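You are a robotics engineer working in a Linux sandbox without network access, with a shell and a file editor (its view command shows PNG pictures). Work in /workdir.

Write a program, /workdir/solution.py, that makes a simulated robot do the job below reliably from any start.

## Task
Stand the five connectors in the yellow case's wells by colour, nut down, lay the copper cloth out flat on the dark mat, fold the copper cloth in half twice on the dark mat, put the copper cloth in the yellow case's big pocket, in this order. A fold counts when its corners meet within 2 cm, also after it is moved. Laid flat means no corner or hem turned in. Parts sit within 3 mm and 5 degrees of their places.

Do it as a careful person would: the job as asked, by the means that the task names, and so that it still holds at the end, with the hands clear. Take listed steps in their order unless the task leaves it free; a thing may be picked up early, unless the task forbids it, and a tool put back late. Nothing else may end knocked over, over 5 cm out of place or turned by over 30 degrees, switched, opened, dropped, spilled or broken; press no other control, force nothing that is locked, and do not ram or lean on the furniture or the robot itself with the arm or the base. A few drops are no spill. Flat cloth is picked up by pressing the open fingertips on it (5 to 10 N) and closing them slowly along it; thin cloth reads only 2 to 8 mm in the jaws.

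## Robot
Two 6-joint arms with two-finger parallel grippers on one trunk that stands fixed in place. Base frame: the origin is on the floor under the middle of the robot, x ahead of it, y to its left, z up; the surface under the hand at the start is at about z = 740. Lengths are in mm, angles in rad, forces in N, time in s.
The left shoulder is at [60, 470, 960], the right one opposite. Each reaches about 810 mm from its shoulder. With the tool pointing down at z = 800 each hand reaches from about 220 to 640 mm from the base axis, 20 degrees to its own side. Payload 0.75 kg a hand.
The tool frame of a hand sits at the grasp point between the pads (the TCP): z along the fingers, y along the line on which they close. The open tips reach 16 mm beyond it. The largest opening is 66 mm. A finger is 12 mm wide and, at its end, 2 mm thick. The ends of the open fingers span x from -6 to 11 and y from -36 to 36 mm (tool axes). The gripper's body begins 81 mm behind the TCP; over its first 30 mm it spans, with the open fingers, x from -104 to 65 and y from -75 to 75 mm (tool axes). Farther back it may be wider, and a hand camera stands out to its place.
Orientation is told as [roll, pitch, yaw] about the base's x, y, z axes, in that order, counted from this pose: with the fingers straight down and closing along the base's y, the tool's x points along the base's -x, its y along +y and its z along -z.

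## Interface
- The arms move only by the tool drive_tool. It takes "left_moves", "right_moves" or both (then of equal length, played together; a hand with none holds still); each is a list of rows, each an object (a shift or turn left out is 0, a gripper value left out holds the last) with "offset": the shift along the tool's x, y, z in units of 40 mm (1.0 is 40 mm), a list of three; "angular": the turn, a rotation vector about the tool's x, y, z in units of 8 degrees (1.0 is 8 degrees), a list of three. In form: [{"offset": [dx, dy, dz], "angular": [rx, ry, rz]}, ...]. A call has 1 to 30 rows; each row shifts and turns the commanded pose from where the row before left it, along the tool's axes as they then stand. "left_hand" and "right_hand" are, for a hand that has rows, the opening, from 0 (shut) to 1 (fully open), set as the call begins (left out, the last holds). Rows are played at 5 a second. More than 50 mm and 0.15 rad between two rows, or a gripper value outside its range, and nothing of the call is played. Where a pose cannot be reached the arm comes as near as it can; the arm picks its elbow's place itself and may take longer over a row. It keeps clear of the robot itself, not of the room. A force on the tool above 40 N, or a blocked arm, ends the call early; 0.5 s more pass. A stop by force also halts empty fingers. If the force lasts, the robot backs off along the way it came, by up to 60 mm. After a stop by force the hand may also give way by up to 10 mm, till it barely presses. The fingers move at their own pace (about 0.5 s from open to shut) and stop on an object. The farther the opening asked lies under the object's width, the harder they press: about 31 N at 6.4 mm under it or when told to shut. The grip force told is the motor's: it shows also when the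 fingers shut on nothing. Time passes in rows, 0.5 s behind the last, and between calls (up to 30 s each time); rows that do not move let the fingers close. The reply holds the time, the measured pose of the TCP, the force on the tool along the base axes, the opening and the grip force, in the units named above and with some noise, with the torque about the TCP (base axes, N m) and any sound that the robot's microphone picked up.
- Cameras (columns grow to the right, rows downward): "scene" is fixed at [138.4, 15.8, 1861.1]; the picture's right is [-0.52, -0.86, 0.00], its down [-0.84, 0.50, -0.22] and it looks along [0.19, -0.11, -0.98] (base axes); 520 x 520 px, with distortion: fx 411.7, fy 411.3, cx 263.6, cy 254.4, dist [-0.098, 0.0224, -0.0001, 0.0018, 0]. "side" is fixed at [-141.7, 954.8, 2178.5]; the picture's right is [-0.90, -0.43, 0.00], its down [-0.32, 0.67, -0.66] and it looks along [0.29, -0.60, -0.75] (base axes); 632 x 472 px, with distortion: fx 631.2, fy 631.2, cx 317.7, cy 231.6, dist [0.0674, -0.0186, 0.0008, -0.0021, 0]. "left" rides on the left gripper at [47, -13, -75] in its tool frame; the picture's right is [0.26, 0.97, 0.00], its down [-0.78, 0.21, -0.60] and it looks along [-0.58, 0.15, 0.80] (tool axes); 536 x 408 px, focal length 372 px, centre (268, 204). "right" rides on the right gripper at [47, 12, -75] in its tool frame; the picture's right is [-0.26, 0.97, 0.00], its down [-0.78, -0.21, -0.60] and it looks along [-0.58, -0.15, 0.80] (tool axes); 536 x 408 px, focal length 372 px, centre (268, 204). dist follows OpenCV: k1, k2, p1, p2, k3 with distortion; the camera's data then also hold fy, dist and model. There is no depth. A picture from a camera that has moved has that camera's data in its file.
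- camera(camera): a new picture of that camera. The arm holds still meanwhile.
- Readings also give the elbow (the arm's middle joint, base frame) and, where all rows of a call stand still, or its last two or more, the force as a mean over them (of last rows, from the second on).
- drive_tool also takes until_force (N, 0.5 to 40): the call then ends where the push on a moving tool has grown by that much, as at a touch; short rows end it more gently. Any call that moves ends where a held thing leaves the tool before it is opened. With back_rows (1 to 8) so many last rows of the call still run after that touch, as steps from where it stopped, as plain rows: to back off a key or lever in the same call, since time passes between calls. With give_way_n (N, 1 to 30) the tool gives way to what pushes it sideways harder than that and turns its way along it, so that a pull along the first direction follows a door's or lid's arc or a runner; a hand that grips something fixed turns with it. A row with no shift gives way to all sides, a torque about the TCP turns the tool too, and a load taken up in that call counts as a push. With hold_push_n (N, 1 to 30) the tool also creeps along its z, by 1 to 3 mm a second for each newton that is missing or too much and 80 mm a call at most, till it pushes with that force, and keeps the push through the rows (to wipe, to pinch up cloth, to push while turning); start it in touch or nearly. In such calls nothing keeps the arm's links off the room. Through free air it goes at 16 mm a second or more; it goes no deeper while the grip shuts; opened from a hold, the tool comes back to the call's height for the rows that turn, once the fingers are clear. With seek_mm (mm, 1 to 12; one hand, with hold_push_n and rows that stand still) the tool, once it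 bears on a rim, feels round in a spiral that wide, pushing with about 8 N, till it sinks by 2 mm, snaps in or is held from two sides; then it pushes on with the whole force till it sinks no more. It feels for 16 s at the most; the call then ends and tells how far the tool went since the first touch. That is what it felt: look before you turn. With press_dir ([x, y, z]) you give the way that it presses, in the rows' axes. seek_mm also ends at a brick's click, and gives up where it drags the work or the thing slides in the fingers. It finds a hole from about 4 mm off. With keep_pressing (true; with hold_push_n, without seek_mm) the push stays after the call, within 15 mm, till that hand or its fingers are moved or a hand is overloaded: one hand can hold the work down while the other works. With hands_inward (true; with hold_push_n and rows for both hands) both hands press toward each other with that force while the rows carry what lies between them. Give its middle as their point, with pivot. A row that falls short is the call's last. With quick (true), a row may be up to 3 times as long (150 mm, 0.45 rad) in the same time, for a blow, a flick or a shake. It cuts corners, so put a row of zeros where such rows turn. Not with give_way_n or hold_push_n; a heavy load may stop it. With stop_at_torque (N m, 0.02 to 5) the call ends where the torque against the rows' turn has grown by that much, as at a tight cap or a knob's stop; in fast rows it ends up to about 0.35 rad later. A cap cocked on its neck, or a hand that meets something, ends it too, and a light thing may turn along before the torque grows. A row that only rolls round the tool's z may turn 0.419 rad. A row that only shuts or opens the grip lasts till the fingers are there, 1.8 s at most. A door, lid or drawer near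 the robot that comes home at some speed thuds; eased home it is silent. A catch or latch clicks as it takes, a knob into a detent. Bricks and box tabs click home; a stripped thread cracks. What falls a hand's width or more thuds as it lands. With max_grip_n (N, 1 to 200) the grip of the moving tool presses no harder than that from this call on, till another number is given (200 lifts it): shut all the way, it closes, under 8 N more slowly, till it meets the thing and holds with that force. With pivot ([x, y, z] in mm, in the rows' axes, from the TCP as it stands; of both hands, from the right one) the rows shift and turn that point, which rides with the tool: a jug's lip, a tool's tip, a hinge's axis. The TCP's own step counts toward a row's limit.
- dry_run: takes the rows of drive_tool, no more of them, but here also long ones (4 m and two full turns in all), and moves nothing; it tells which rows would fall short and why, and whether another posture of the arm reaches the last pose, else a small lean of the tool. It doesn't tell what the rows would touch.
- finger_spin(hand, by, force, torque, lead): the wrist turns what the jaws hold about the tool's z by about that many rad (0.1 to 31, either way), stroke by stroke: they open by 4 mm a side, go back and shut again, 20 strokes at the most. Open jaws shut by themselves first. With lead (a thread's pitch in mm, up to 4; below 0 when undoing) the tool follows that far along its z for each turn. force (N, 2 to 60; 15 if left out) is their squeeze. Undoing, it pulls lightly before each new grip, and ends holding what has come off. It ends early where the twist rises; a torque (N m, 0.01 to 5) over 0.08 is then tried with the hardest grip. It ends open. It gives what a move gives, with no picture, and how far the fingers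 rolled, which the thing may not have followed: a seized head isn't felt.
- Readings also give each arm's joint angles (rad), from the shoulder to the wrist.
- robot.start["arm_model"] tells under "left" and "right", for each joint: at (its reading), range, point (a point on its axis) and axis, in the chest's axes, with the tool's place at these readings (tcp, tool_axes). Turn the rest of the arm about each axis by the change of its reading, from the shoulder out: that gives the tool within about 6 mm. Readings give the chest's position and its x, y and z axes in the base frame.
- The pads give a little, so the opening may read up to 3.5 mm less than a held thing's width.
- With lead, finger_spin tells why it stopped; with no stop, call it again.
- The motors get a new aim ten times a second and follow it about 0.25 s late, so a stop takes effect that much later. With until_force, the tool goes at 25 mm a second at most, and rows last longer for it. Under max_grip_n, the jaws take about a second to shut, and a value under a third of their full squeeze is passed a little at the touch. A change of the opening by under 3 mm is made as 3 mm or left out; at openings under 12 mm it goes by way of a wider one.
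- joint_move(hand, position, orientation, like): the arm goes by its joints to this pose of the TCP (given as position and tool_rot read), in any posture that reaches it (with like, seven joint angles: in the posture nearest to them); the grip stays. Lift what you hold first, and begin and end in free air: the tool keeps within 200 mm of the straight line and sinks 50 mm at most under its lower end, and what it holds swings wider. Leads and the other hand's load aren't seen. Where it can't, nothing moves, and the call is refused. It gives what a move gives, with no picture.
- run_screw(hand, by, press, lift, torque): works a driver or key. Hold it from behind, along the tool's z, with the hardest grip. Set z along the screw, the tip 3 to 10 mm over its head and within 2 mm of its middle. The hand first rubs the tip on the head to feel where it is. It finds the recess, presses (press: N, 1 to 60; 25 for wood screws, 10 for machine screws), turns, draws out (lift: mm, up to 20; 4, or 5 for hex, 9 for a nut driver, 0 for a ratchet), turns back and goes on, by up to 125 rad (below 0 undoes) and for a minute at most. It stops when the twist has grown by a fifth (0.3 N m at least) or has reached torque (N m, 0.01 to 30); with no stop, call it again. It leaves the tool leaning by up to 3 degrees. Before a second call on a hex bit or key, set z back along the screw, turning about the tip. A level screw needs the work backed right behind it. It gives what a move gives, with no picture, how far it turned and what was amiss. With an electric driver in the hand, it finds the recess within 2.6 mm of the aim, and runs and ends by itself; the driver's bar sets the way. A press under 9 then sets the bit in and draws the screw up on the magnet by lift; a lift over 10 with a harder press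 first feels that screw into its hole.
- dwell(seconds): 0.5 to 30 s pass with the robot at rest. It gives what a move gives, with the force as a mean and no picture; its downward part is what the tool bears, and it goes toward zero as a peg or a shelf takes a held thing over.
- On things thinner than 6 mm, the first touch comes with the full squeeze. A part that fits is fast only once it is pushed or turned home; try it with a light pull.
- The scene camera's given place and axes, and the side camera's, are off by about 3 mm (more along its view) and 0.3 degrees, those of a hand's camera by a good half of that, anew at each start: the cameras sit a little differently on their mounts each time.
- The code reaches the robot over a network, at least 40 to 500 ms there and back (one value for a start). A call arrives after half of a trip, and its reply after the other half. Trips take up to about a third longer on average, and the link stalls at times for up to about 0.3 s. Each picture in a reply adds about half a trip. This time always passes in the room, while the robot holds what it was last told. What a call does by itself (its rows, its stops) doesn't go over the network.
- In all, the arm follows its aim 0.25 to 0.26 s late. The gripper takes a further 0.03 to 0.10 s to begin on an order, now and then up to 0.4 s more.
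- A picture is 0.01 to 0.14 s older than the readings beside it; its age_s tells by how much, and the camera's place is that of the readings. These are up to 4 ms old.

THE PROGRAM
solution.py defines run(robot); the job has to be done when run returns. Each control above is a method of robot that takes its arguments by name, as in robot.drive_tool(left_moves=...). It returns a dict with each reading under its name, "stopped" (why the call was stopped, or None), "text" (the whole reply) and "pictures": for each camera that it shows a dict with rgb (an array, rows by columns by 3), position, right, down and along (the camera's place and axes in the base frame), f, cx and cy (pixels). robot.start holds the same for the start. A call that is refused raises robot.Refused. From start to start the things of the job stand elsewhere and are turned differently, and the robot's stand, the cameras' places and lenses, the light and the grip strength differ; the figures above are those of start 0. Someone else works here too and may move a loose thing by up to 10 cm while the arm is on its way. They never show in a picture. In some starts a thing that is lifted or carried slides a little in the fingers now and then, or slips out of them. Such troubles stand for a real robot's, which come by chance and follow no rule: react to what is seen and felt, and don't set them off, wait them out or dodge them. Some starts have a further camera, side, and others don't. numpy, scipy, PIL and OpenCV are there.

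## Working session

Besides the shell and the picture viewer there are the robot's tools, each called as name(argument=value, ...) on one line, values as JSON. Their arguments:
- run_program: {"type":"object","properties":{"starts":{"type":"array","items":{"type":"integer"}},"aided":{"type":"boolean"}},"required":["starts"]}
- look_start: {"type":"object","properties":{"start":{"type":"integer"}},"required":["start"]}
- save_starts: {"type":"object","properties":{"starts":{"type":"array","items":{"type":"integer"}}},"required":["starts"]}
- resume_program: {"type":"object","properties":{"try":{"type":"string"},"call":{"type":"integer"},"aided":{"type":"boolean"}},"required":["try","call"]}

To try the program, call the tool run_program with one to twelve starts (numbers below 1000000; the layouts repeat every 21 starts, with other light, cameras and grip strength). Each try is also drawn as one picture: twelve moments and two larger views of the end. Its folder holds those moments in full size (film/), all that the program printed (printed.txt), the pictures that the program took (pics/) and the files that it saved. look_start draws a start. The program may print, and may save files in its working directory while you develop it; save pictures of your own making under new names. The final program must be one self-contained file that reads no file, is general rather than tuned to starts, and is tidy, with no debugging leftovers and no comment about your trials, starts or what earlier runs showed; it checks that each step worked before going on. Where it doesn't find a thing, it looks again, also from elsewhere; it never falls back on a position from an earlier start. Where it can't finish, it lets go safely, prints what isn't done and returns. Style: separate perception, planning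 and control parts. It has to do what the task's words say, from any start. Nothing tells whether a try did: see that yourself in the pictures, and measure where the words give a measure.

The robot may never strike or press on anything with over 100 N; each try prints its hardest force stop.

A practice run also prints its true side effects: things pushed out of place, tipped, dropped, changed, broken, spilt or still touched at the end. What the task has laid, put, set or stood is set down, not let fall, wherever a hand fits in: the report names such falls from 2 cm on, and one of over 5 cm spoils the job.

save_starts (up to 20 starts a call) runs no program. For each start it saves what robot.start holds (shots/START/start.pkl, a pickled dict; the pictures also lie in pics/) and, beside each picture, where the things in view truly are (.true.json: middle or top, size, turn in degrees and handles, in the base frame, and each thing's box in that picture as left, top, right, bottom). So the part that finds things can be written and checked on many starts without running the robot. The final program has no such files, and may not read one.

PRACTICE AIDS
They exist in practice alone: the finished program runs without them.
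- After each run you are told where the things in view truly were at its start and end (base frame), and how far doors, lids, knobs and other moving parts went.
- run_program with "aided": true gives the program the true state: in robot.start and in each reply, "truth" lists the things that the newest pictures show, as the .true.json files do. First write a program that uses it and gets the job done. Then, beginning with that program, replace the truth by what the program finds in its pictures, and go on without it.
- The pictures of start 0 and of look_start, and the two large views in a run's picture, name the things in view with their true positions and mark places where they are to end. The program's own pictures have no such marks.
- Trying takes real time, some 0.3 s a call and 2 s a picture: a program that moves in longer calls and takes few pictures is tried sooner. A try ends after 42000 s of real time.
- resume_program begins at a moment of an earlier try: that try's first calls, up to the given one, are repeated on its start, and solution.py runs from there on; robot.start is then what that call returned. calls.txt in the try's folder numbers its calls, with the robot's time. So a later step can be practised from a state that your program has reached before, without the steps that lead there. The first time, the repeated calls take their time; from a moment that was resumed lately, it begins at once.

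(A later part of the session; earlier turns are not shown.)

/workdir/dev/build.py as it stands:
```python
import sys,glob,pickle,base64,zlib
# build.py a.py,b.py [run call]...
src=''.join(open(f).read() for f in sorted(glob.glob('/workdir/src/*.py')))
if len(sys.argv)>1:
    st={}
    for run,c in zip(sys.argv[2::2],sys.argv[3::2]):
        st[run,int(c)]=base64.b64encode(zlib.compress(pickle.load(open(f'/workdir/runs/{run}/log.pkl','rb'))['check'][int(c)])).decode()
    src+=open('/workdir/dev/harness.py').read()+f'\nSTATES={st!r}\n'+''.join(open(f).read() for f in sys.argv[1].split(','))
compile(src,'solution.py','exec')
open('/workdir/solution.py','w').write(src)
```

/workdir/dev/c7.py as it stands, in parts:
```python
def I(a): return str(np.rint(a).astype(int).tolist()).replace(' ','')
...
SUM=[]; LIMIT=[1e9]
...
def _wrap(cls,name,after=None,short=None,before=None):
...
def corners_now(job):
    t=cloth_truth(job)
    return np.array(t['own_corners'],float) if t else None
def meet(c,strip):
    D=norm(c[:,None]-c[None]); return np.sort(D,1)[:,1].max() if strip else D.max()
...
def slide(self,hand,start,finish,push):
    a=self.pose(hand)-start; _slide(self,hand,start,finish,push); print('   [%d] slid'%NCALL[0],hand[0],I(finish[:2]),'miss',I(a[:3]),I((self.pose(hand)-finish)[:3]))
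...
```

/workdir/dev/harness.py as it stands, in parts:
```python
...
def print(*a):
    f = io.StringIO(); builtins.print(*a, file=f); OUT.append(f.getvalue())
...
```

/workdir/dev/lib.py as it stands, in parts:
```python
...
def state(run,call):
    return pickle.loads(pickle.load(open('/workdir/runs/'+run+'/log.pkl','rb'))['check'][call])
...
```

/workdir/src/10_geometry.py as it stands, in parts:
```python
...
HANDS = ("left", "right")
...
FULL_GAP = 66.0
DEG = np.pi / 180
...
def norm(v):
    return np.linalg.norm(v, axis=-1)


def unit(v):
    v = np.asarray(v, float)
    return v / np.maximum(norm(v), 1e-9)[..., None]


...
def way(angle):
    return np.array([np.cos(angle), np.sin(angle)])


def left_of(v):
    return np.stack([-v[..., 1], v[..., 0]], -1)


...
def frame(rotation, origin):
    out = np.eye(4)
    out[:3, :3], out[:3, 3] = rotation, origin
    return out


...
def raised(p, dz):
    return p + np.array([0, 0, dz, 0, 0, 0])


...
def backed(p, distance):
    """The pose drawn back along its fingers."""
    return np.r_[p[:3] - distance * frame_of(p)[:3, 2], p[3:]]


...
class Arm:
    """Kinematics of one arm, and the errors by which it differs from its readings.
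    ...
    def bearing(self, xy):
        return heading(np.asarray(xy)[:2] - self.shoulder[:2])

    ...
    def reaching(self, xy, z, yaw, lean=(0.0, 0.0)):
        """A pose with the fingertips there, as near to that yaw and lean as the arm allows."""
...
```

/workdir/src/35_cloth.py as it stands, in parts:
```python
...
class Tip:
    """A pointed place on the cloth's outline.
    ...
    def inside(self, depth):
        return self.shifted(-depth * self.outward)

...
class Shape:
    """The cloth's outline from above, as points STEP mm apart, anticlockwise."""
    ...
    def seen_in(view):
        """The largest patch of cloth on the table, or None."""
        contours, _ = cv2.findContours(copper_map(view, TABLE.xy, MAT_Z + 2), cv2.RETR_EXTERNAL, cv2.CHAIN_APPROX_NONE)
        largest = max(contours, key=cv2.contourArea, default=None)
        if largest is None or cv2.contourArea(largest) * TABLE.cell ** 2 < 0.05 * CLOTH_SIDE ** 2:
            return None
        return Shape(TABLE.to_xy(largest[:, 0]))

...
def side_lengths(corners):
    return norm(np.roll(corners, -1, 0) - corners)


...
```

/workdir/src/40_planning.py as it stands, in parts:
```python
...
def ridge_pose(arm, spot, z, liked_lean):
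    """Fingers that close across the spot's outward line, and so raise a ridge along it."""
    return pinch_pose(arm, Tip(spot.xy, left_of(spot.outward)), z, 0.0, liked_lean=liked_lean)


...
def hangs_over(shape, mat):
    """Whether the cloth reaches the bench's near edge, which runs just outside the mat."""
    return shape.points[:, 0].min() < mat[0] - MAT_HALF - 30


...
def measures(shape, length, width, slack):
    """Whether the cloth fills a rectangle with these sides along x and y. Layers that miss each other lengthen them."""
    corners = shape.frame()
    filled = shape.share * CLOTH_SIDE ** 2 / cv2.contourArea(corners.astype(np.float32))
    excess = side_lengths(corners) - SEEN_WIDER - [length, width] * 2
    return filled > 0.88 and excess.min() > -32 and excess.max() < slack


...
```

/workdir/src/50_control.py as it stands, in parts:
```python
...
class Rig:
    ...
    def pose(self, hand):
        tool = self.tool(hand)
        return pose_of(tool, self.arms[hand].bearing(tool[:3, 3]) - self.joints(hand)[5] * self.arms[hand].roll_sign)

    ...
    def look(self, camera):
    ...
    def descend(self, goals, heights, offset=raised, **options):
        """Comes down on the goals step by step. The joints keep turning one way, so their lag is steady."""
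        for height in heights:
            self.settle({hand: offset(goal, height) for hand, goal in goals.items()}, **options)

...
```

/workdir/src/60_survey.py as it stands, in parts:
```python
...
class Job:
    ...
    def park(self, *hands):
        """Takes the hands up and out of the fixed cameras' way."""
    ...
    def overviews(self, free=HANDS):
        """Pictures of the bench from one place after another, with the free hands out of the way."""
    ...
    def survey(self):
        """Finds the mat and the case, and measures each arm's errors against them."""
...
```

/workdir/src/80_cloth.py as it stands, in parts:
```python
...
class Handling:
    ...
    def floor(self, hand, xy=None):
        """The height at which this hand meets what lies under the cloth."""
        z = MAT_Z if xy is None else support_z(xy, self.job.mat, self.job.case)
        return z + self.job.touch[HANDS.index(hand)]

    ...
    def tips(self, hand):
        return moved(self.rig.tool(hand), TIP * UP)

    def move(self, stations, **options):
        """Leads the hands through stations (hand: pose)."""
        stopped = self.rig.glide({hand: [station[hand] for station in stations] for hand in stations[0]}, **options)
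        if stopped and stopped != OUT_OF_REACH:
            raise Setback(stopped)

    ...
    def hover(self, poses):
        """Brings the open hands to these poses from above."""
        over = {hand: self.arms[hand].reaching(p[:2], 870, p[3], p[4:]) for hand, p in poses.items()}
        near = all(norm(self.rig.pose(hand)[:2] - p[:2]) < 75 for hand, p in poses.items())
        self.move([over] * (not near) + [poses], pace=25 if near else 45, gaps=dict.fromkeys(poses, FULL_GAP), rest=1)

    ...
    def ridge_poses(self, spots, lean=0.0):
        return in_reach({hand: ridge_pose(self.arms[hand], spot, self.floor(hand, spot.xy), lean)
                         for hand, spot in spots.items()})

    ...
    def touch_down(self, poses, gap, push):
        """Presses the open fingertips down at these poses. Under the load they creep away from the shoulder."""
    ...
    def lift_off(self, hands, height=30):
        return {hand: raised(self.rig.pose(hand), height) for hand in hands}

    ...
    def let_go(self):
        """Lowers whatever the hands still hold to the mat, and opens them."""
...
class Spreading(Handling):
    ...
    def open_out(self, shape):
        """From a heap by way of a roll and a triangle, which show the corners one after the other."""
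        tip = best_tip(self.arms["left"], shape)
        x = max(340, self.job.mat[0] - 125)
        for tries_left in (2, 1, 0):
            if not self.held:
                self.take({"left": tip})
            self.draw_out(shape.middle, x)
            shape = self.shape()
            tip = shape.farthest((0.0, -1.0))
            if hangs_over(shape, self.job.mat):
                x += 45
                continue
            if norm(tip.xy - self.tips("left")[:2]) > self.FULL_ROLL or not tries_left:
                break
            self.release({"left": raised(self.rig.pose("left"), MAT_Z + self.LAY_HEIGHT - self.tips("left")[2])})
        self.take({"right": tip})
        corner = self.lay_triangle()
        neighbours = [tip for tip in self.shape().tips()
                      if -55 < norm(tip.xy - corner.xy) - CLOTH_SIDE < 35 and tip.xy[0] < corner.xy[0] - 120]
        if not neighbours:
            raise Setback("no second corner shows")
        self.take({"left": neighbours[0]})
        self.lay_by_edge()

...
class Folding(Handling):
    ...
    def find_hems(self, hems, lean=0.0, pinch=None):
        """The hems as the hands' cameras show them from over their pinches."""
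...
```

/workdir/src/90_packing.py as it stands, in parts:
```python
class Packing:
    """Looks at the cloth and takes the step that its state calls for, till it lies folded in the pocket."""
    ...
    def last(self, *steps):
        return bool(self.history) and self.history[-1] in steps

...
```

View /workdir/pics/a.png

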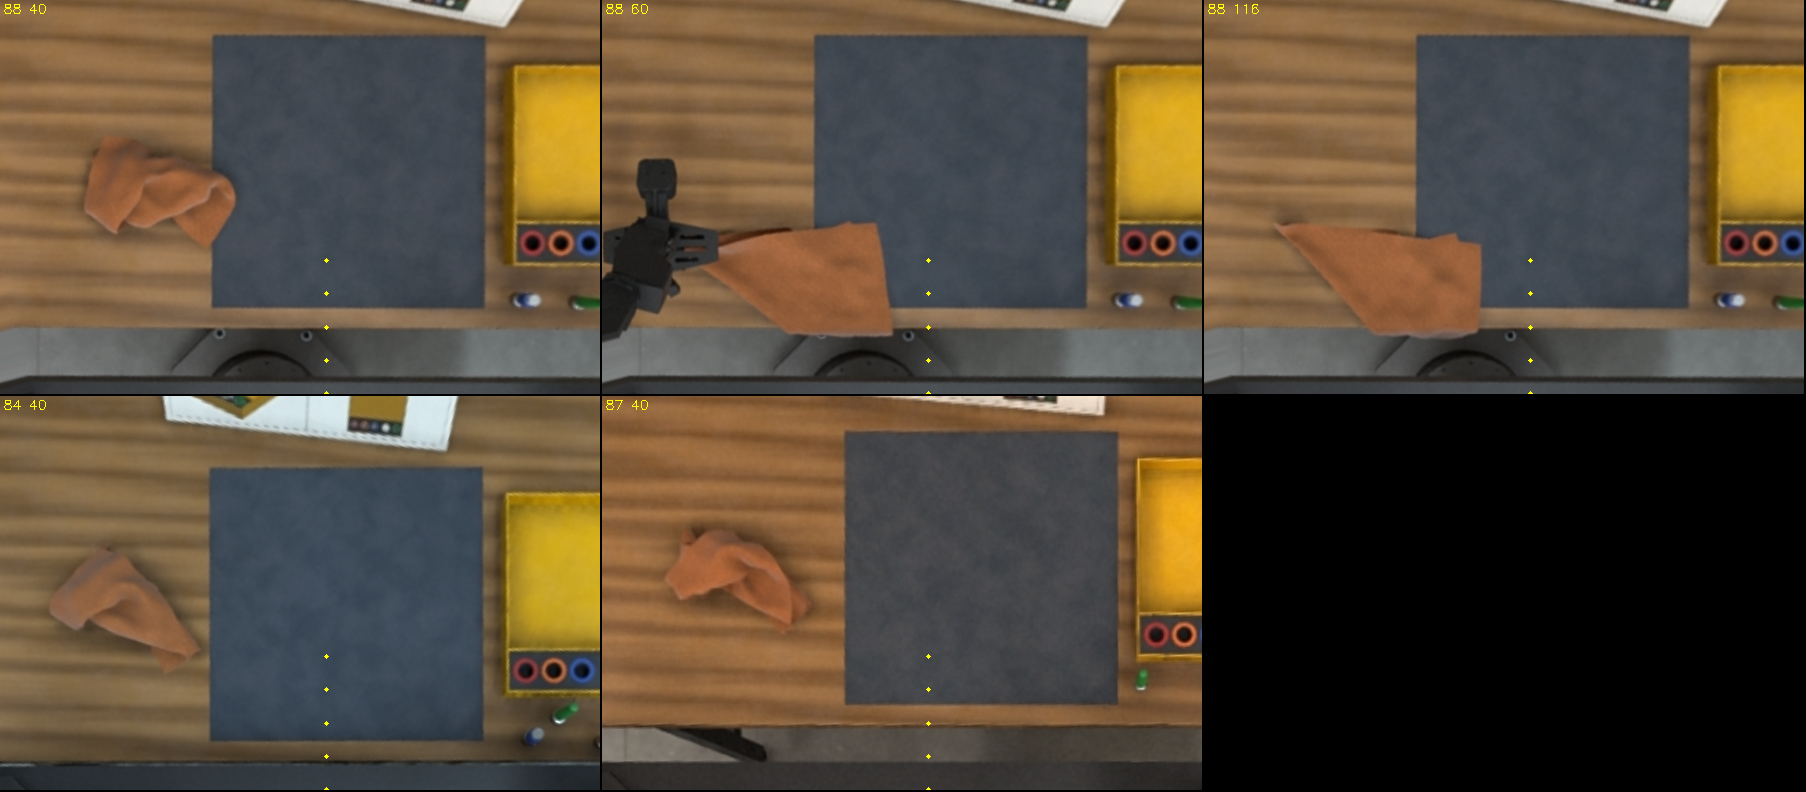

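```bash
cd /workdir/src; sed -i 's/x = max(340, self.job.mat\[0\] - 125)/x = max(340, self.job.mat[0] - 108)/' 80_cloth.py; sed -i 's/mat\[0\] - MAT_HALF - 30$/mat[0] - MAT_HALF - 34/' 40_planning.py
cd ../dev; cat > e44.py <<'E'
ORDER=[None]
class Folded(Exception): pass
def _order(self,shape):
    c=corners_now(self.job); m=c.mean(0)
    ORDER[0]=[int(np.argmax((c[:,:2]-m[:2])@d)) for d in ((-1,-1),(1,-1),(1,1),(-1,1))]; print('   order',ORDER[0])
_wrap(Folding,'halve',before=_order)
_next=Packing.next_step
def next_step(self,shape):
    if self.last(self.folding.quarter) and measures(shape,160,160,45): raise Folded
    return _next(self,shape)
Packing.next_step=next_step
class Lab:
    def __init__(s,P): s.f=P.folding; s.job=P.job; s.rig=P.job.rig; s.arms=s.rig.arms; s.pocket=False
    def shape(s): s.sh=Shape.seen_in(next(s.job.overviews())); s.F=s.sh.frame(); s.c=corners_now(s.job)[ORDER[0]]
    def note(s,tag,close=True):
        s.shape(); c=s.c
        print('[%d] NOTE %-6s'%(NCALL[0],tag),*[I(c[k]-c[0]) for k in (1,2,3)],'bottom',I(c[0]),'xy %.0f 3d %.0f'%(meet(c[:,:2],0),meet(c,0)),'frame',I(s.F),I(side_lengths(s.F)),'t%d'%s.rig.readings['clock'])
        SUM.append('%s(%.0f/%.0f)'%(tag,meet(c[:,:2],0),meet(c,0)))
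        if close:
            h='right' if s.pocket else 'left'; d=way(-np.pi/4)
            s.f.move([{h:s.arms[h].reaching(s.F[3]-45*d,853 if s.pocket else 815,-np.pi/4,(0,0))}],pace=45,rest=1,gaps={h:FULL_GAP}); s.rig.look(h); print('   [%d] closeup'%NCALL[0])
            if not s.pocket: s.job.park(h)
    def jog(s,hand,edge,depth,gap=60):
        f=s.f; edge=f.find_hems({hand:edge})[hand]
        a,b=(f.ridge_poses({hand:edge.inside(k)}) for k in (-17,depth-6))
        f.move([{hand:backed(a[hand],36)}],pace=20); s.rig.descend(a,[25,18],backed); f.touch_down(a,gap,3)
        s.rig.slide(hand,a[hand],b[hand],3); s.rig.look(hand); c=corners_now(s.job)[ORDER[0]]
        print('   [%d] pushed'%NCALL[0],*[I(c[k]-c[0]) for k in (1,2,3)],'bottom',I(c[0]),'edge',I(edge.xy),'tips',I(f.tips(hand)))
        p=s.rig.pose(hand)+np.r_[10*edge.outward,5,0,0,0]; f.move([{hand:p},{hand:raised(p,40)}],pace=15)
    def side(s,k,run):
        a,b=s.F[k],s.F[(k+1)%4]; u=unit(b-a); return Tip(a+run*u if run>0 else b+run*u,-left_of(u))
    def jend(s,depth=22): s.jog('left',s.side(2,-52),depth); s.note('Je')
    def jfar(s,depth=22): s.jog('left',s.side(1,-45),depth); s.note('Jf')
    def drag(s,xy,d,push=3):
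        hand='right' if s.pocket else 'left'; f=s.f; arm=s.arms[hand]
        a=arm.reaching(xy,f.floor(hand,xy)+6,arm.bearing(xy)); b=a+np.r_[d,0,0,0,0]
        f.hover({hand:raised(a,45)}); s.rig.descend({hand:a},[30,20],gaps={hand:8}); f.touch_down({hand:a},8,push)
        a=np.r_[s.rig.pose(hand)[:2],a[2:]]; b=a+np.r_[d,0,0,0,0]
        s.rig.slide(hand,a,b,push); s.rig.look(hand); c=corners_now(s.job)[ORDER[0]]
        print('   [%d] dragged'%NCALL[0],*[I(c[k]-c[0]) for k in (1,2,3)],'bottom',I(c[0]),'from',I(xy),'by',I(d),'went',I(s.rig.pose(hand)[:2]-a[:2]))
        f.move([f.lift_off([hand],12),f.lift_off([hand],45)],pace=15)
    def dtop(s):
        c=s.c; d=(c[:3,:2].min(0)+c[:3,:2].max(0))/2-c[3,:2]; d=unit(d)*np.clip(1.2*norm(d),7,28)
        s.drag(c[3,:2]+(24,-24),d); s.note('Dt')
    def dfar(s):
        c=s.c; dx=np.clip(1.2*(c[:2,0].mean()-c[2:,0].mean()),-34,34)
        s.drag(s.F[2]+(-17,-30),np.array([dx,0.])); s.note('Df')
    def dnear(s):
        c=s.c; dy=np.clip(1.2*(c[:2,0].mean()-c[2:,0].mean()),-30,30)
        s.drag(s.F[0]+(45,50),np.array([0.,dy])); s.note('Dn')
    def press(s):
        f=s.f
        for run in (45,-45):
            e=f.find_hems({'right':s.side(0,run)})['right']; a=f.ridge_poses({'right':e.inside(8)}); a={'right':raised(a['right'],6)}
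            s.rig.descend(a,[30,20],backed); f.touch_down(a,60,8); f.move([f.lift_off(['right'],40)],pace=20)
        s.note('P')
def experiment(job):
    LIMIT[0]=520
    group='ABC'[zlib.crc32(str([job.rig.readings[h+'_wrist_force'] for h in HANDS]).encode())%3]; SUM.append(group+':')
    try:
        job.survey(); print('mat',job.mat,'case',job.case)
        P=Packing(job)
        try: P.run()
        except Folded: pass
        LIMIT[0]=1e9; L=Lab(P); L.note('')
        plan={'A':[L.jend,L.jfar,L.dtop,L.press],'B':[L.dfar,L.dtop,L.jend,L.dnear],'C':[L.press,L.jfar,L.jend,L.dtop]}[group]
        def stow(): P.folding.stow(L.sh); L.pocket=True; L.note('')
        for step in plan+[stow,L.dtop,L.dtop]:
            if job.rig.readings['clock']>600: break
            try: step()
            except Setback as e: print('SETBACK',e); SUM.append('!'); P.folding.let_go(); L.shape()
    except TimeUp: SUM.append('TIME')
    finally: builtins.print(*SUM,'t%d'%job.rig.readings['clock'])
E
python3 build.py c7.py,e44.py; cat > t59.py <<'E'
from lib import *
# offline reach of lab moves
st=state('060_start85',100); rd=st['rig']['readings']; chest=np.array(rd['chest position']); arms={h:Arm(rd['arm_model'][h],chest) for h in HANDS}
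for x0 in (315,340,385):
  for name,h,t in [('end','left',Tip((x0+52,107),(0,1))),('end','left',Tip((x0+52,70),(0,1))),('far','left',Tip((x0+182,45),(1,0))),('far','left',Tip((x0+145,35),(1,0))),('crease','right',Tip((x0+45,-70),(0,-1))),('crease','right',Tip((x0+120,-70),(0,-1)))]:
    p=ridge_pose(arms[h],t,744,0); print(x0,name,None if p is None else (p[:3].round(),(p[3:]/DEG).round()))
E
python3 t59.py
```

```text
315 end (array([367., 107., 760.]), array([-90.,   0.,  -0.]))
315 end (array([367.,  70., 760.]), array([-90.,  -0.,  -0.]))
315 far (array([501.,  45., 761.]), array([-0.,  9., -0.]))
315 far (array([460.,  35., 760.]), array([0., 0., 0.]))
315 crease (array([360., -70., 760.]), array([90.,  0.,  0.]))
315 crease (array([435., -70., 760.]), array([90.,  0.,  0.]))
340 end (array([392., 107., 760.]), array([-90.,   0.,  -0.]))
340 end (array([392.,  70., 760.]), array([-90.,   0.,  -0.]))
340 far (array([523.,  45., 761.]), array([-0., 17., -0.]))
340 far (array([489.,  35., 761.]), array([0., 9., 0.]))
340 crease (array([385., -70., 760.]), array([90.,  0.,  0.]))
340 crease (array([460., -70., 760.]), array([90.,  0.,  0.]))
385 end (array([437., 107., 760.]), array([-90.,   0.,  -0.]))
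385 end (array([437.,  70., 760.]), array([-90.,   0.,  -0.]))
385 far (array([564.,  45., 761.]), array([ 0., 33.,  0.]))
385 far (array([530.,  35., 761.]), array([ 0., 22.,  0.]))
385 crease (array([430., -70., 760.]), array([90.,  0.,  0.]))
385 crease (array([505., -66., 760.]), array([90.,  0.,  5.]))
```

run_program(starts=[96,97,98,99,100,101,102,103,104,105,106,107], aided=true)

```text
start 96: the program ran to its end; ended at 632 s after 309 calls; force stops 0; side effects: none; picture: runs/061_start96/film.png
truly, at the start (base frame, mm): red attenuator middle [469.0, -588.0, 768.0], turned -82.0 degrees; orange attenuator middle [304.0, -462.0, 768.0], turned -126.0 degrees; blue attenuator middle [280.0, -304.0, 768.0], turned -98.0 degrees; white finned load middle [301.0, -533.0, 769.0], turned 56.0 degrees; green stub aerial middle [291.0, -406.0, 780.0], turned -31.0 degrees; copper cloth middle [393.0, 267.0, 758.0], its own corners [[489.0, 307.0, 744.0], [394.0, 281.0, 741.0], [291.0, 200.0, 741.0], [454.0, 246.0, 741.0]], 21% lying open; dark mat top [480.0, -30.0, 742.0], turned -90.0 degrees; yellow case's big pocket top [515.0, -375.0, 744.0], turned -90.0 degrees; yellow case middle [485.0, -375.0, 757.0], turned -90.0 degrees
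truly, at the end (base frame, mm): red attenuator middle [469.0, -588.0, 768.0], turned -82.0 degrees; orange attenuator middle [304.0, -462.0, 768.0], turned -126.0 degrees; blue attenuator middle [280.0, -304.0, 768.0], turned -98.0 degrees; white finned load middle [301.0, -533.0, 769.0], turned 56.0 degrees; green stub aerial middle [291.0, -406.0, 780.0], turned -31.0 degrees; copper cloth middle [512.0, -386.0, 748.0], its own corners [[438.0, -307.0, 745.0], [433.0, -306.0, 746.0], [443.0, -301.0, 750.0], [439.0, -319.0, 752.0]], 27% lying open; dark mat top [480.0, -30.0, 742.0], turned -90.0 degrees; yellow case's big pocket top [515.0, -375.0, 744.0], turned -90.0 degrees; yellow case middle [485.0, -375.0, 757.0], turned -90.0 degrees
A: 21 O D 41 S 44 L 100 F1 50 (10) F2 28 (37) (37/37) Je(34/34) Jf(33/33) Dt(14/14) P(15/15) W (18/19) t631

start 97: the program ran to its end; ended at 577 s after 321 calls; force stops 0; side effects: none; picture: runs/061_start97/film.png
truly, at the start (base frame, mm): red attenuator middle [382.0, -639.0, 768.0], turned 45.0 degrees; orange attenuator middle [238.0, -474.0, 768.0], turned -114.0 degrees; blue attenuator middle [256.0, -267.0, 768.0], turned -92.0 degrees; white finned load middle [406.0, -537.0, 769.0], turned 21.0 degrees; green stub aerial middle [242.0, -375.0, 780.0], turned -101.0 degrees; copper cloth middle [429.0, 324.0, 758.0], its own corners [[467.0, 413.0, 741.0], [422.0, 339.0, 741.0], [369.0, 225.0, 741.0], [512.0, 363.0, 742.0]], 22% lying open; dark mat top [430.0, -30.0, 742.0], turned -90.0 degrees; yellow case's big pocket top [465.0, -375.0, 744.0], turned -90.0 degrees; yellow case middle [435.0, -375.0, 757.0], turned -90.0 degrees
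truly, at the end (base frame, mm): red attenuator middle [382.0, -639.0, 768.0], turned 45.0 degrees; orange attenuator middle [238.0, -474.0, 768.0], turned -114.0 degrees; blue attenuator middle [256.0, -267.0, 768.0], turned -92.0 degrees; white finned load middle [406.0, -537.0, 769.0], turned 21.0 degrees; green stub aerial middle [242.0, -375.0, 780.0], turned -101.0 degrees; copper cloth middle [453.0, -350.0, 748.0], its own corners [[385.0, -266.0, 747.0], [382.0, -266.0, 750.0], [385.0, -266.0, 752.0], [382.0, -280.0, 750.0]], 26% lying open; dark mat top [430.0, -30.0, 742.0], turned -90.0 degrees; yellow case's big pocket top [465.0, -375.0, 744.0], turned -90.0 degrees; yellow case middle [435.0, -375.0, 757.0], turned -90.0 degrees; leaflet middle [782.0, -165.0, 873.0], turned -97.0 degrees
C: 22 O D 34 S 47 L 97 F1 50 (7) F2 27 (18) (17/18) P(13/13) Jf(13/13) Je(11/11) Dt(8/8) W (19/19) Dt(19/19) Dt(14/15) t576

start 98: the program ran to its end; ended at 603 s after 351 calls; force stops 0; side effects: none; picture: runs/061_start98/film.png
truly, at the start (base frame, mm): red attenuator middle [244.0, -377.0, 768.0], turned -74.0 degrees; orange attenuator middle [248.0, -592.0, 768.0], turned -97.0 degrees; blue attenuator middle [243.0, -326.0, 768.0], turned -105.0 degrees; white finned load middle [352.0, -581.0, 769.0], turned -120.0 degrees; green stub aerial middle [245.0, -510.0, 780.0], turned 135.0 degrees; copper cloth middle [427.0, 292.0, 763.0], its own corners [[503.0, 345.0, 752.0], [426.0, 291.0, 741.0], [346.0, 194.0, 741.0], [490.0, 332.0, 756.0]], 19% lying open; dark mat top [430.0, -80.0, 742.0], turned -90.0 degrees; yellow case's big pocket top [465.0, -425.0, 744.0], turned -90.0 degrees; yellow case middle [435.0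, -425.0, 757.0], turned -90.0 degrees
truly, at the end (base frame, mm): red attenuator middle [244.0, -377.0, 768.0], turned -74.0 degrees; orange attenuator middle [248.0, -592.0, 768.0], turned -97.0 degrees; blue attenuator middle [243.0, -326.0, 768.0], turned -105.0 degrees; white finned load middle [352.0, -581.0, 769.0], turned -120.0 degrees; green stub aerial middle [245.0, -510.0, 780.0], turned 135.0 degrees; copper cloth middle [466.0, -438.0, 748.0], its own corners [[393.0, -364.0, 745.0], [395.0, -358.0, 745.0], [390.0, -357.0, 746.0], [392.0, -360.0, 748.0]], 26% lying open; dark mat top [430.0, -80.0, 742.0], turned -90.0 degrees; yellow case's big pocket top [466.0, -425.0, 744.0], turned -90.0 degrees; yellow case middle [435.0, -425.0, 757.0], turned -90.0 degrees; leaflet middle [760.0, -242.0, 873.0], turned -89.0 degrees
B: 19 O D 40 S 46 L 87 A L 96 A L 100 F1 51 (8) F2 26 (19) (19/19) Df(20/20) Dt(18/18) Je(15/17) Dn(17/19) W (8/8) t602

start 99: the program ran to its end; ended at 550 s after 319 calls; force stops 0; side effects: none; picture: runs/061_start99/film.png
truly, at the start (base frame, mm): red attenuator middle [328.0, -551.0, 768.0], turned 80.0 degrees; orange attenuator middle [241.0, -596.0, 768.0], turned 32.0 degrees; blue attenuator middle [259.0, -270.0, 768.0], turned 103.0 degrees; white finned load middle [235.0, -507.0, 769.0], turned -177.0 degrees; green stub aerial middle [228.0, -436.0, 780.0], turned -93.0 degrees; copper cloth middle [465.0, 301.0, 760.0], its own corners [[540.0, 359.0, 752.0], [464.0, 313.0, 741.0], [378.0, 220.0, 741.0], [533.0, 325.0, 741.0]], 19% lying open; dark mat top [430.0, -30.0, 742.0], turned -90.0 degrees; yellow case's big pocket top [465.0, -375.0, 744.0], turned -90.0 degrees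; yellow case middle [435.0, -375.0, 757.0], turned -90.0 degrees
truly, at the end (base frame, mm): red attenuator middle [328.0, -551.0, 768.0], turned 80.0 degrees; orange attenuator middle [241.0, -596.0, 768.0], turned 32.0 degrees; blue attenuator middle [259.0, -270.0, 768.0], turned 103.0 degrees; white finned load middle [235.0, -507.0, 769.0], turned -177.0 degrees; green stub aerial middle [228.0, -436.0, 780.0], turned -93.0 degrees; copper cloth middle [452.0, -371.0, 749.0], its own corners [[378.0, -282.0, 745.0], [376.0, -298.0, 750.0], [379.0, -295.0, 751.0], [376.0, -298.0, 754.0]], 26% lying open; dark mat top [430.0, -30.0, 742.0], turned -90.0 degrees; yellow case's big pocket top [466.0, -375.0, 744.0], turned -90.0 degrees; yellow case middle [435.0, -375.0, 757.0], turned -90.0 degrees; leaflet middle [748.0, -94.0, 873.0], turned -90.0 degrees
C: 19 O D 41 S 48 L 98 F1 52 (12) F2 28 (20) (20/20) P(14/14) Jf(14/14) Je(13/15) Dt(13/14) W (16/18) Dt(17/19) Dt(16/18) t549

start 100: the program ran to its end; ended at 597 s after 372 calls; force stops 0; side effects: none; picture: runs/061_start100/film.png
truly, at the start (base frame, mm): red attenuator middle [294.0, -475.0, 768.0], turned -116.0 degrees; orange attenuator middle [305.0, -538.0, 768.0], turned 105.0 degrees; blue attenuator middle [309.0, -394.0, 768.0], turned 92.0 degrees; white finned load middle [421.0, -603.0, 769.0], turned -90.0 degrees; green stub aerial middle [362.0, -641.0, 780.0], turned 141.0 degrees; copper cloth middle [434.0, 265.0, 760.0], its own corners [[520.0, 312.0, 750.0], [436.0, 271.0, 741.0], [339.0, 178.0, 741.0], [493.0, 280.0, 748.0]], 19% lying open; dark mat top [480.0, -80.0, 742.0], turned -90.0 degrees; yellow case's big pocket top [515.0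, -425.0, 744.0], turned -90.0 degrees; yellow case middle [485.0, -425.0, 757.0], turned -90.0 degrees
truly, at the end (base frame, mm): red attenuator middle [294.0, -475.0, 768.0], turned -116.0 degrees; orange attenuator middle [305.0, -538.0, 768.0], turned 105.0 degrees; blue attenuator middle [309.0, -394.0, 768.0], turned 92.0 degrees; white finned load middle [421.0, -603.0, 769.0], turned -90.0 degrees; green stub aerial middle [362.0, -641.0, 780.0], turned 141.0 degrees; copper cloth middle [520.0, -401.0, 748.0], its own corners [[467.0, -316.0, 760.0], [461.0, -316.0, 747.0], [462.0, -316.0, 745.0], [454.0, -324.0, 758.0]], 26% lying open; dark mat top [480.0, -80.0, 742.0], turned -90.0 degrees; yellow case's big pocket top [516.0, -425.0, 744.0], turned -90.0 degrees; yellow case middle [485.0, -425.0, 757.0], turned -90.0 degrees; leaflet middle [831.0, -145.0, 873.0], turned -87.0 degrees
B: 19 O D 33 D 34 D 40 S 51 L 100 F1 51 (13) F2 27 (18) (14/18) Df(14/19) Dt(16/16) Je(10/12) Dn(11/13) W (20/21) Dt(21/22) Dt(15/17) t597

start 101: the program ran to its end; ended at 616 s after 330 calls; force stops 0; side effects: none; picture: runs/061_start101/film.png
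truly, at the start (base frame, mm): red attenuator middle [238.0, -486.0, 768.0], turned 147.0 degrees; orange attenuator middle [244.0, -547.0, 768.0], turned 110.0 degrees; blue attenuator middle [258.0, -327.0, 768.0], turned -118.0 degrees; white finned load middle [318.0, -577.0, 769.0], turned -95.0 degrees; green stub aerial middle [233.0, -383.0, 780.0], turned -77.0 degrees; copper cloth middle [446.0, 259.0, 759.0], its own corners [[481.0, 358.0, 755.0], [448.0, 268.0, 741.0], [406.0, 142.0, 741.0], [494.0, 313.0, 741.0]], 19% lying open; dark mat top [430.0, -80.0, 742.0], turned -90.0 degrees; yellow case's big pocket top [465.0, -425.0, 744.0], turned -90.0 degrees; yellow case middle [435.0, -425.0, 757.0], turned -90.0 degrees
truly, at the end (base frame, mm): red attenuator middle [238.0, -486.0, 768.0], turned 147.0 degrees; orange attenuator middle [244.0, -547.0, 768.0], turned 110.0 degrees; blue attenuator middle [258.0, -327.0, 768.0], turned -118.0 degrees; white finned load middle [318.0, -577.0, 769.0], turned -95.0 degrees; green stub aerial middle [233.0, -383.0, 780.0], turned -77.0 degrees; copper cloth middle [449.0, -391.0, 748.0], its own corners [[386.0, -312.0, 745.0], [383.0, -313.0, 747.0], [386.0, -312.0, 750.0], [387.0, -328.0, 771.0]], 26% lying open; dark mat top [430.0, -80.0, 742.0], turned -90.0 degrees; yellow case's big pocket top [466.0, -421.0, 744.0], turned -90.0 degrees; yellow case middle [435.0, -421.0, 757.0], turned -90.0 degrees
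A: 19 O D 44 D 46 S 50 L 97 F1 51 (14) F2 26 (18) (12/18) Je(8/16) Jf(8/16) Dt(12/15) P(11/16) W (21/24) Dt(22/26) Dt(16/31) t615

start 102: the program ran to its end; ended at 608 s after 359 calls; force stops 0; side effects: none; picture: runs/061_start102/film.png
truly, at the start (base frame, mm): red attenuator middle [328.0, -505.0, 768.0], turned 9.0 degrees; orange attenuator middle [275.0, -492.0, 768.0], turned 2.0 degrees; blue attenuator middle [241.0, -216.0, 768.0], turned -95.0 degrees; white finned load middle [422.0, -517.0, 769.0], turned 180.0 degrees; green stub aerial middle [250.0, -301.0, 780.0], turned 69.0 degrees; copper cloth middle [376.0, 340.0, 760.0], its own corners [[441.0, 421.0, 741.0], [361.0, 351.0, 741.0], [284.0, 285.0, 741.0], [455.0, 352.0, 741.0]], 21% lying open; dark mat top [430.0, 20.0, 742.0], turned -90.0 degrees; yellow case's big pocket top [465.0, -325.0, 744.0], turned -90.0 degrees; yellow case middle [435.0, -325.0, 757.0], turned -90.0 degrees; leaflet middle [772.0, -65.0, 873.0], turned -89.0 degrees
truly, at the end (base frame, mm): red attenuator middle [328.0, -505.0, 768.0], turned 9.0 degrees; orange attenuator middle [275.0, -492.0, 768.0], turned 2.0 degrees; blue attenuator middle [241.0, -216.0, 768.0], turned -95.0 degrees; white finned load middle [422.0, -517.0, 769.0], turned 180.0 degrees; green stub aerial middle [250.0, -301.0, 780.0], turned 69.0 degrees; copper cloth middle [410.0, -7.0, 750.0], its own corners [[353.0, 63.0, 743.0], [365.0, 60.0, 751.0], [328.0, 62.0, 743.0], [334.0, 64.0, 764.0]], 25% lying open; dark mat top [430.0, 20.0, 742.0], turned -90.0 degrees; yellow case's big pocket top [465.0, -325.0, 744.0], turned -90.0 degrees
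B: 21 O D 40 S 43 L 97 B 93 A L 97 A L 98 B 99 F1 52 (22) F2 27 (47) (47/47) Df(44/44) Dt(39/40) Je(37/38) t608

start 103: the program ran to its end; ended at 637 s after 379 calls; force stops 0; side effects: none; picture: runs/061_start103/film.png
truly, at the start (base frame, mm): red attenuator middle [233.0, -478.0, 768.0], turned 39.0 degrees; orange attenuator middle [247.0, -398.0, 768.0], turned -79.0 degrees; blue attenuator middle [223.0, -313.0, 768.0], turned -94.0 degrees; white finned load middle [383.0, -555.0, 769.0], turned 66.0 degrees; green stub aerial middle [242.0, -560.0, 780.0], turned 35.0 degrees; copper cloth middle [353.0, 261.0, 761.0], its own corners [[437.0, 315.0, 753.0], [353.0, 275.0, 741.0], [264.0, 173.0, 743.0], [426.0, 274.0, 741.0]], 18% lying open; dark mat top [430.0, -30.0, 742.0], turned -90.0 degrees; yellow case's big pocket top [465.0, -375.0, 744.0], turned -90.0 degrees; yellow case middle [435.0, -375.0, 757.0], turned -90.0 degrees
truly, at the end (base frame, mm): red attenuator middle [233.0, -478.0, 768.0], turned 39.0 degrees; orange attenuator middle [247.0, -398.0, 768.0], turned -79.0 degrees; blue attenuator middle [223.0, -313.0, 768.0], turned -94.0 degrees; white finned load middle [383.0, -555.0, 769.0], turned 66.0 degrees; green stub aerial middle [242.0, -560.0, 780.0], turned 35.0 degrees; copper cloth middle [463.0, -392.0, 749.0], its own corners [[369.0, -305.0, 745.0], [401.0, -331.0, 746.0], [401.0, -337.0, 745.0], [380.0, -318.0, 757.0]], 29% lying open; dark mat top [430.0, -30.0, 742.0], turned -90.0 degrees; yellow case's big pocket top [465.0, -375.0, 744.0], turned -90.0 degrees; yellow case middle [435.0, -375.0, 757.0], turned -90.0 degrees
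B: 18 O D 38 D 41 S 48 L 86 A L 98 A L 99 F1 50 (37) F2 27 (30) (30/30) Df(30/30) Dt(35/35) Je(31/31) Dn(43/43) W (45/45) t636

start 104: the program ran to its end; ended at 599 s after 361 calls; force stops 0; side effects: none; picture: runs/061_start104/film.png
truly, at the start (base frame, mm): red attenuator middle [308.0, -556.0, 768.0], turned 43.0 degrees; orange attenuator middle [226.0, -360.0, 768.0], turned -122.0 degrees; blue attenuator middle [222.0, -280.0, 768.0], turned -91.0 degrees; white finned load middle [253.0, -453.0, 769.0], turned -92.0 degrees; green stub aerial middle [261.0, -313.0, 780.0], turned 127.0 degrees; copper cloth middle [410.0, 294.0, 760.0], its own corners [[469.0, 370.0, 744.0], [405.0, 307.0, 741.0], [325.0, 206.0, 741.0], [484.0, 346.0, 741.0]], 21% lying open; dark mat top [430.0, -30.0, 742.0], turned -90.0 degrees; yellow case's big pocket top [465.0, -375.0, 744.0], turned -90.0 degrees; yellow case middle [435.0, -375.0, 757.0], turned -90.0 degrees
truly, at the end (base frame, mm): red attenuator middle [308.0, -556.0, 768.0], turned 43.0 degrees; orange attenuator middle [226.0, -360.0, 768.0], turned -122.0 degrees; blue attenuator middle [222.0, -280.0, 768.0], turned -91.0 degrees; white finned load middle [253.0, -453.0, 769.0], turned -92.0 degrees; green stub aerial middle [261.0, -313.0, 780.0], turned 127.0 degrees; copper cloth middle [476.0, -346.0, 748.0], its own corners [[417.0, -267.0, 750.0], [418.0, -266.0, 745.0], [391.0, -287.0, 751.0], [421.0, -266.0, 752.0]], 27% lying open; dark mat top [430.0, -30.0, 742.0], turned -90.0 degrees; yellow case's big pocket top [465.0, -375.0, 744.0], turned -90.0 degrees; yellow case middle [435.0, -375.0, 757.0], turned -90.0 degrees; leaflet middle [772.0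, -190.0, 873.0], turned -93.0 degrees
B: 21 O D 39 S 43 L 95 A L 100 F1 52 (17) F2 26 (34) (33/34) Df(32/33) Dt(29/30) Je(28/29) Dn(28/29) W (52/53) Dt(53/53) Dt(37/37) t599

start 105: the program ran to its end; ended at 603 s after 339 calls; force stops 0; side effects: none; picture: runs/061_start105/film.png
truly, at the start (base frame, mm): red attenuator middle [313.0, -580.0, 768.0], turned -94.0 degrees; orange attenuator middle [222.0, -409.0, 768.0], turned -172.0 degrees; blue attenuator middle [226.0, -301.0, 768.0], turned -99.0 degrees; white finned load middle [253.0, -523.0, 769.0], turned -159.0 degrees; green stub aerial middle [259.0, -344.0, 780.0], turned -52.0 degrees; copper cloth middle [429.0, 304.0, 762.0], its own corners [[524.0, 330.0, 741.0], [429.0, 302.0, 741.0], [327.0, 242.0, 741.0], [506.0, 333.0, 760.0]], 19% lying open; dark mat top [430.0, -30.0, 742.0], turned -90.0 degrees; yellow case's big pocket top [465.0, -375.0, 744.0], turned -90.0 degrees; yellow case middle [435.0, -375.0, 757.0], turned -90.0 degrees
truly, at the end (base frame, mm): red attenuator middle [313.0, -580.0, 768.0], turned -94.0 degrees; orange attenuator middle [222.0, -409.0, 768.0], turned -172.0 degrees; blue attenuator middle [226.0, -301.0, 768.0], turned -99.0 degrees; white finned load middle [253.0, -523.0, 769.0], turned -159.0 degrees; green stub aerial middle [259.0, -344.0, 780.0], turned -52.0 degrees; copper cloth middle [387.0, 2.0, 747.0], its own corners [[311.0, 66.0, 743.0], [309.0, 72.0, 755.0], [308.0, 78.0, 745.0], [302.0, 71.0, 746.0]], 26% lying open; dark mat top [430.0, -30.0, 742.0], turned -90.0 degrees; yellow case's big pocket top [465.0, -375.0, 744.0], turned -90.0 degrees
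A: 19 O D 41 D ! 40 O D 39 D 38 S 44 L 99 F1 52 (14) F2 27 (25) (17/25) Je(16/22) Jf(15/21) Dt(12/14) t603

start 106: the program ran to its end; ended at 601 s after 302 calls; force stops 0; side effects: none; picture: runs/061_start106/film.png
truly, at the start (base frame, mm): red attenuator middle [255.0, -479.0, 768.0], turned -88.0 degrees; orange attenuator middle [253.0, -360.0, 768.0], turned -36.0 degrees; blue attenuator middle [227.0, -282.0, 768.0], turned -95.0 degrees; white finned load middle [350.0, -569.0, 769.0], turned 108.0 degrees; green stub aerial middle [292.0, -560.0, 780.0], turned -145.0 degrees; copper cloth middle [443.0, 336.0, 757.0], its own corners [[533.0, 379.0, 741.0], [437.0, 352.0, 741.0], [334.0, 273.0, 741.0], [510.0, 322.0, 741.0]], 21% lying open; dark mat top [430.0, -30.0, 742.0], turned -90.0 degrees; yellow case's big pocket top [465.0, -375.0, 744.0], turned -90.0 degrees; yellow case middle [435.0, -375.0, 757.0], turned -90.0 degrees
truly, at the end (base frame, mm): red attenuator middle [255.0, -479.0, 768.0], turned -88.0 degrees; orange attenuator middle [253.0, -360.0, 768.0], turned -36.0 degrees; blue attenuator middle [227.0, -282.0, 768.0], turned -95.0 degrees; white finned load middle [350.0, -569.0, 769.0], turned 108.0 degrees; green stub aerial middle [292.0, -560.0, 780.0], turned -145.0 degrees; copper cloth middle [396.0, -17.0, 747.0], its own corners [[320.0, 57.0, 750.0], [320.0, 54.0, 743.0], [328.0, 57.0, 757.0], [339.0, 46.0, 751.0]], 25% lying open; dark mat top [430.0, -30.0, 742.0], turned -90.0 degrees; yellow case's big pocket top [465.0, -375.0, 744.0], turned -90.0 degrees
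A: 21 O D 45 S 48 ! 49 O D 53 S 52 L 98 B 98 F1 51 (24) F2 26 (24) (22/24) Je(22/28) Jf(22/28) Dt(22/22) t600

start 107: the program ran to its end; ended at 536 s after 315 calls; force stops 0; side effects: none; picture: runs/061_start107/film.png
truly, at the start (base frame, mm): red attenuator middle [251.0, -373.0, 768.0], turned -73.0 degrees; orange attenuator middle [253.0, -451.0, 768.0], turned -97.0 degrees; blue attenuator middle [244.0, -270.0, 768.0], turned -95.0 degrees; white finned load middle [333.0, -562.0, 769.0], turned 32.0 degrees; green stub aerial middle [237.0, -318.0, 780.0], turned 74.0 degrees; copper cloth middle [402.0, 297.0, 759.0], its own corners [[458.0, 384.0, 741.0], [398.0, 311.0, 741.0], [334.0, 197.0, 741.0], [466.0, 361.0, 741.0]], 23% lying open; dark mat top [430.0, -30.0, 742.0], turned -90.0 degrees; yellow case's big pocket top [465.0, -375.0, 744.0], turned -90.0 degrees; yellow case middle [435.0, -375.0, 757.0], turned -90.0 degrees
truly, at the end (base frame, mm): red attenuator middle [251.0, -373.0, 768.0], turned -73.0 degrees; orange attenuator middle [253.0, -451.0, 768.0], turned -97.0 degrees; blue attenuator middle [244.0, -270.0, 768.0], turned -95.0 degrees; white finned load middle [333.0, -562.0, 769.0], turned 32.0 degrees; green stub aerial middle [237.0, -318.0, 780.0], turned 74.0 degrees; copper cloth middle [464.0, -397.0, 748.0], its own corners [[386.0, -326.0, 746.0], [388.0, -323.0, 746.0], [384.0, -322.0, 748.0], [386.0, -322.0, 753.0]], 26% lying open; dark mat top [430.0, -30.0, 742.0], turned -90.0 degrees; yellow case's big pocket top [466.0, -375.0, 744.0], turned -90.0 degrees; yellow case middle [435.0, -375.0, 757.0], turned -90.0 degrees
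B: 23 O D 44 S 51 L 100 F1 50 (7) F2 27 (18) (17/18) Df(20/21) Dt(15/15) Je(13/13) Dn(13/14) W (5/9) Dt(4/8) Dt(4/8) t535
```

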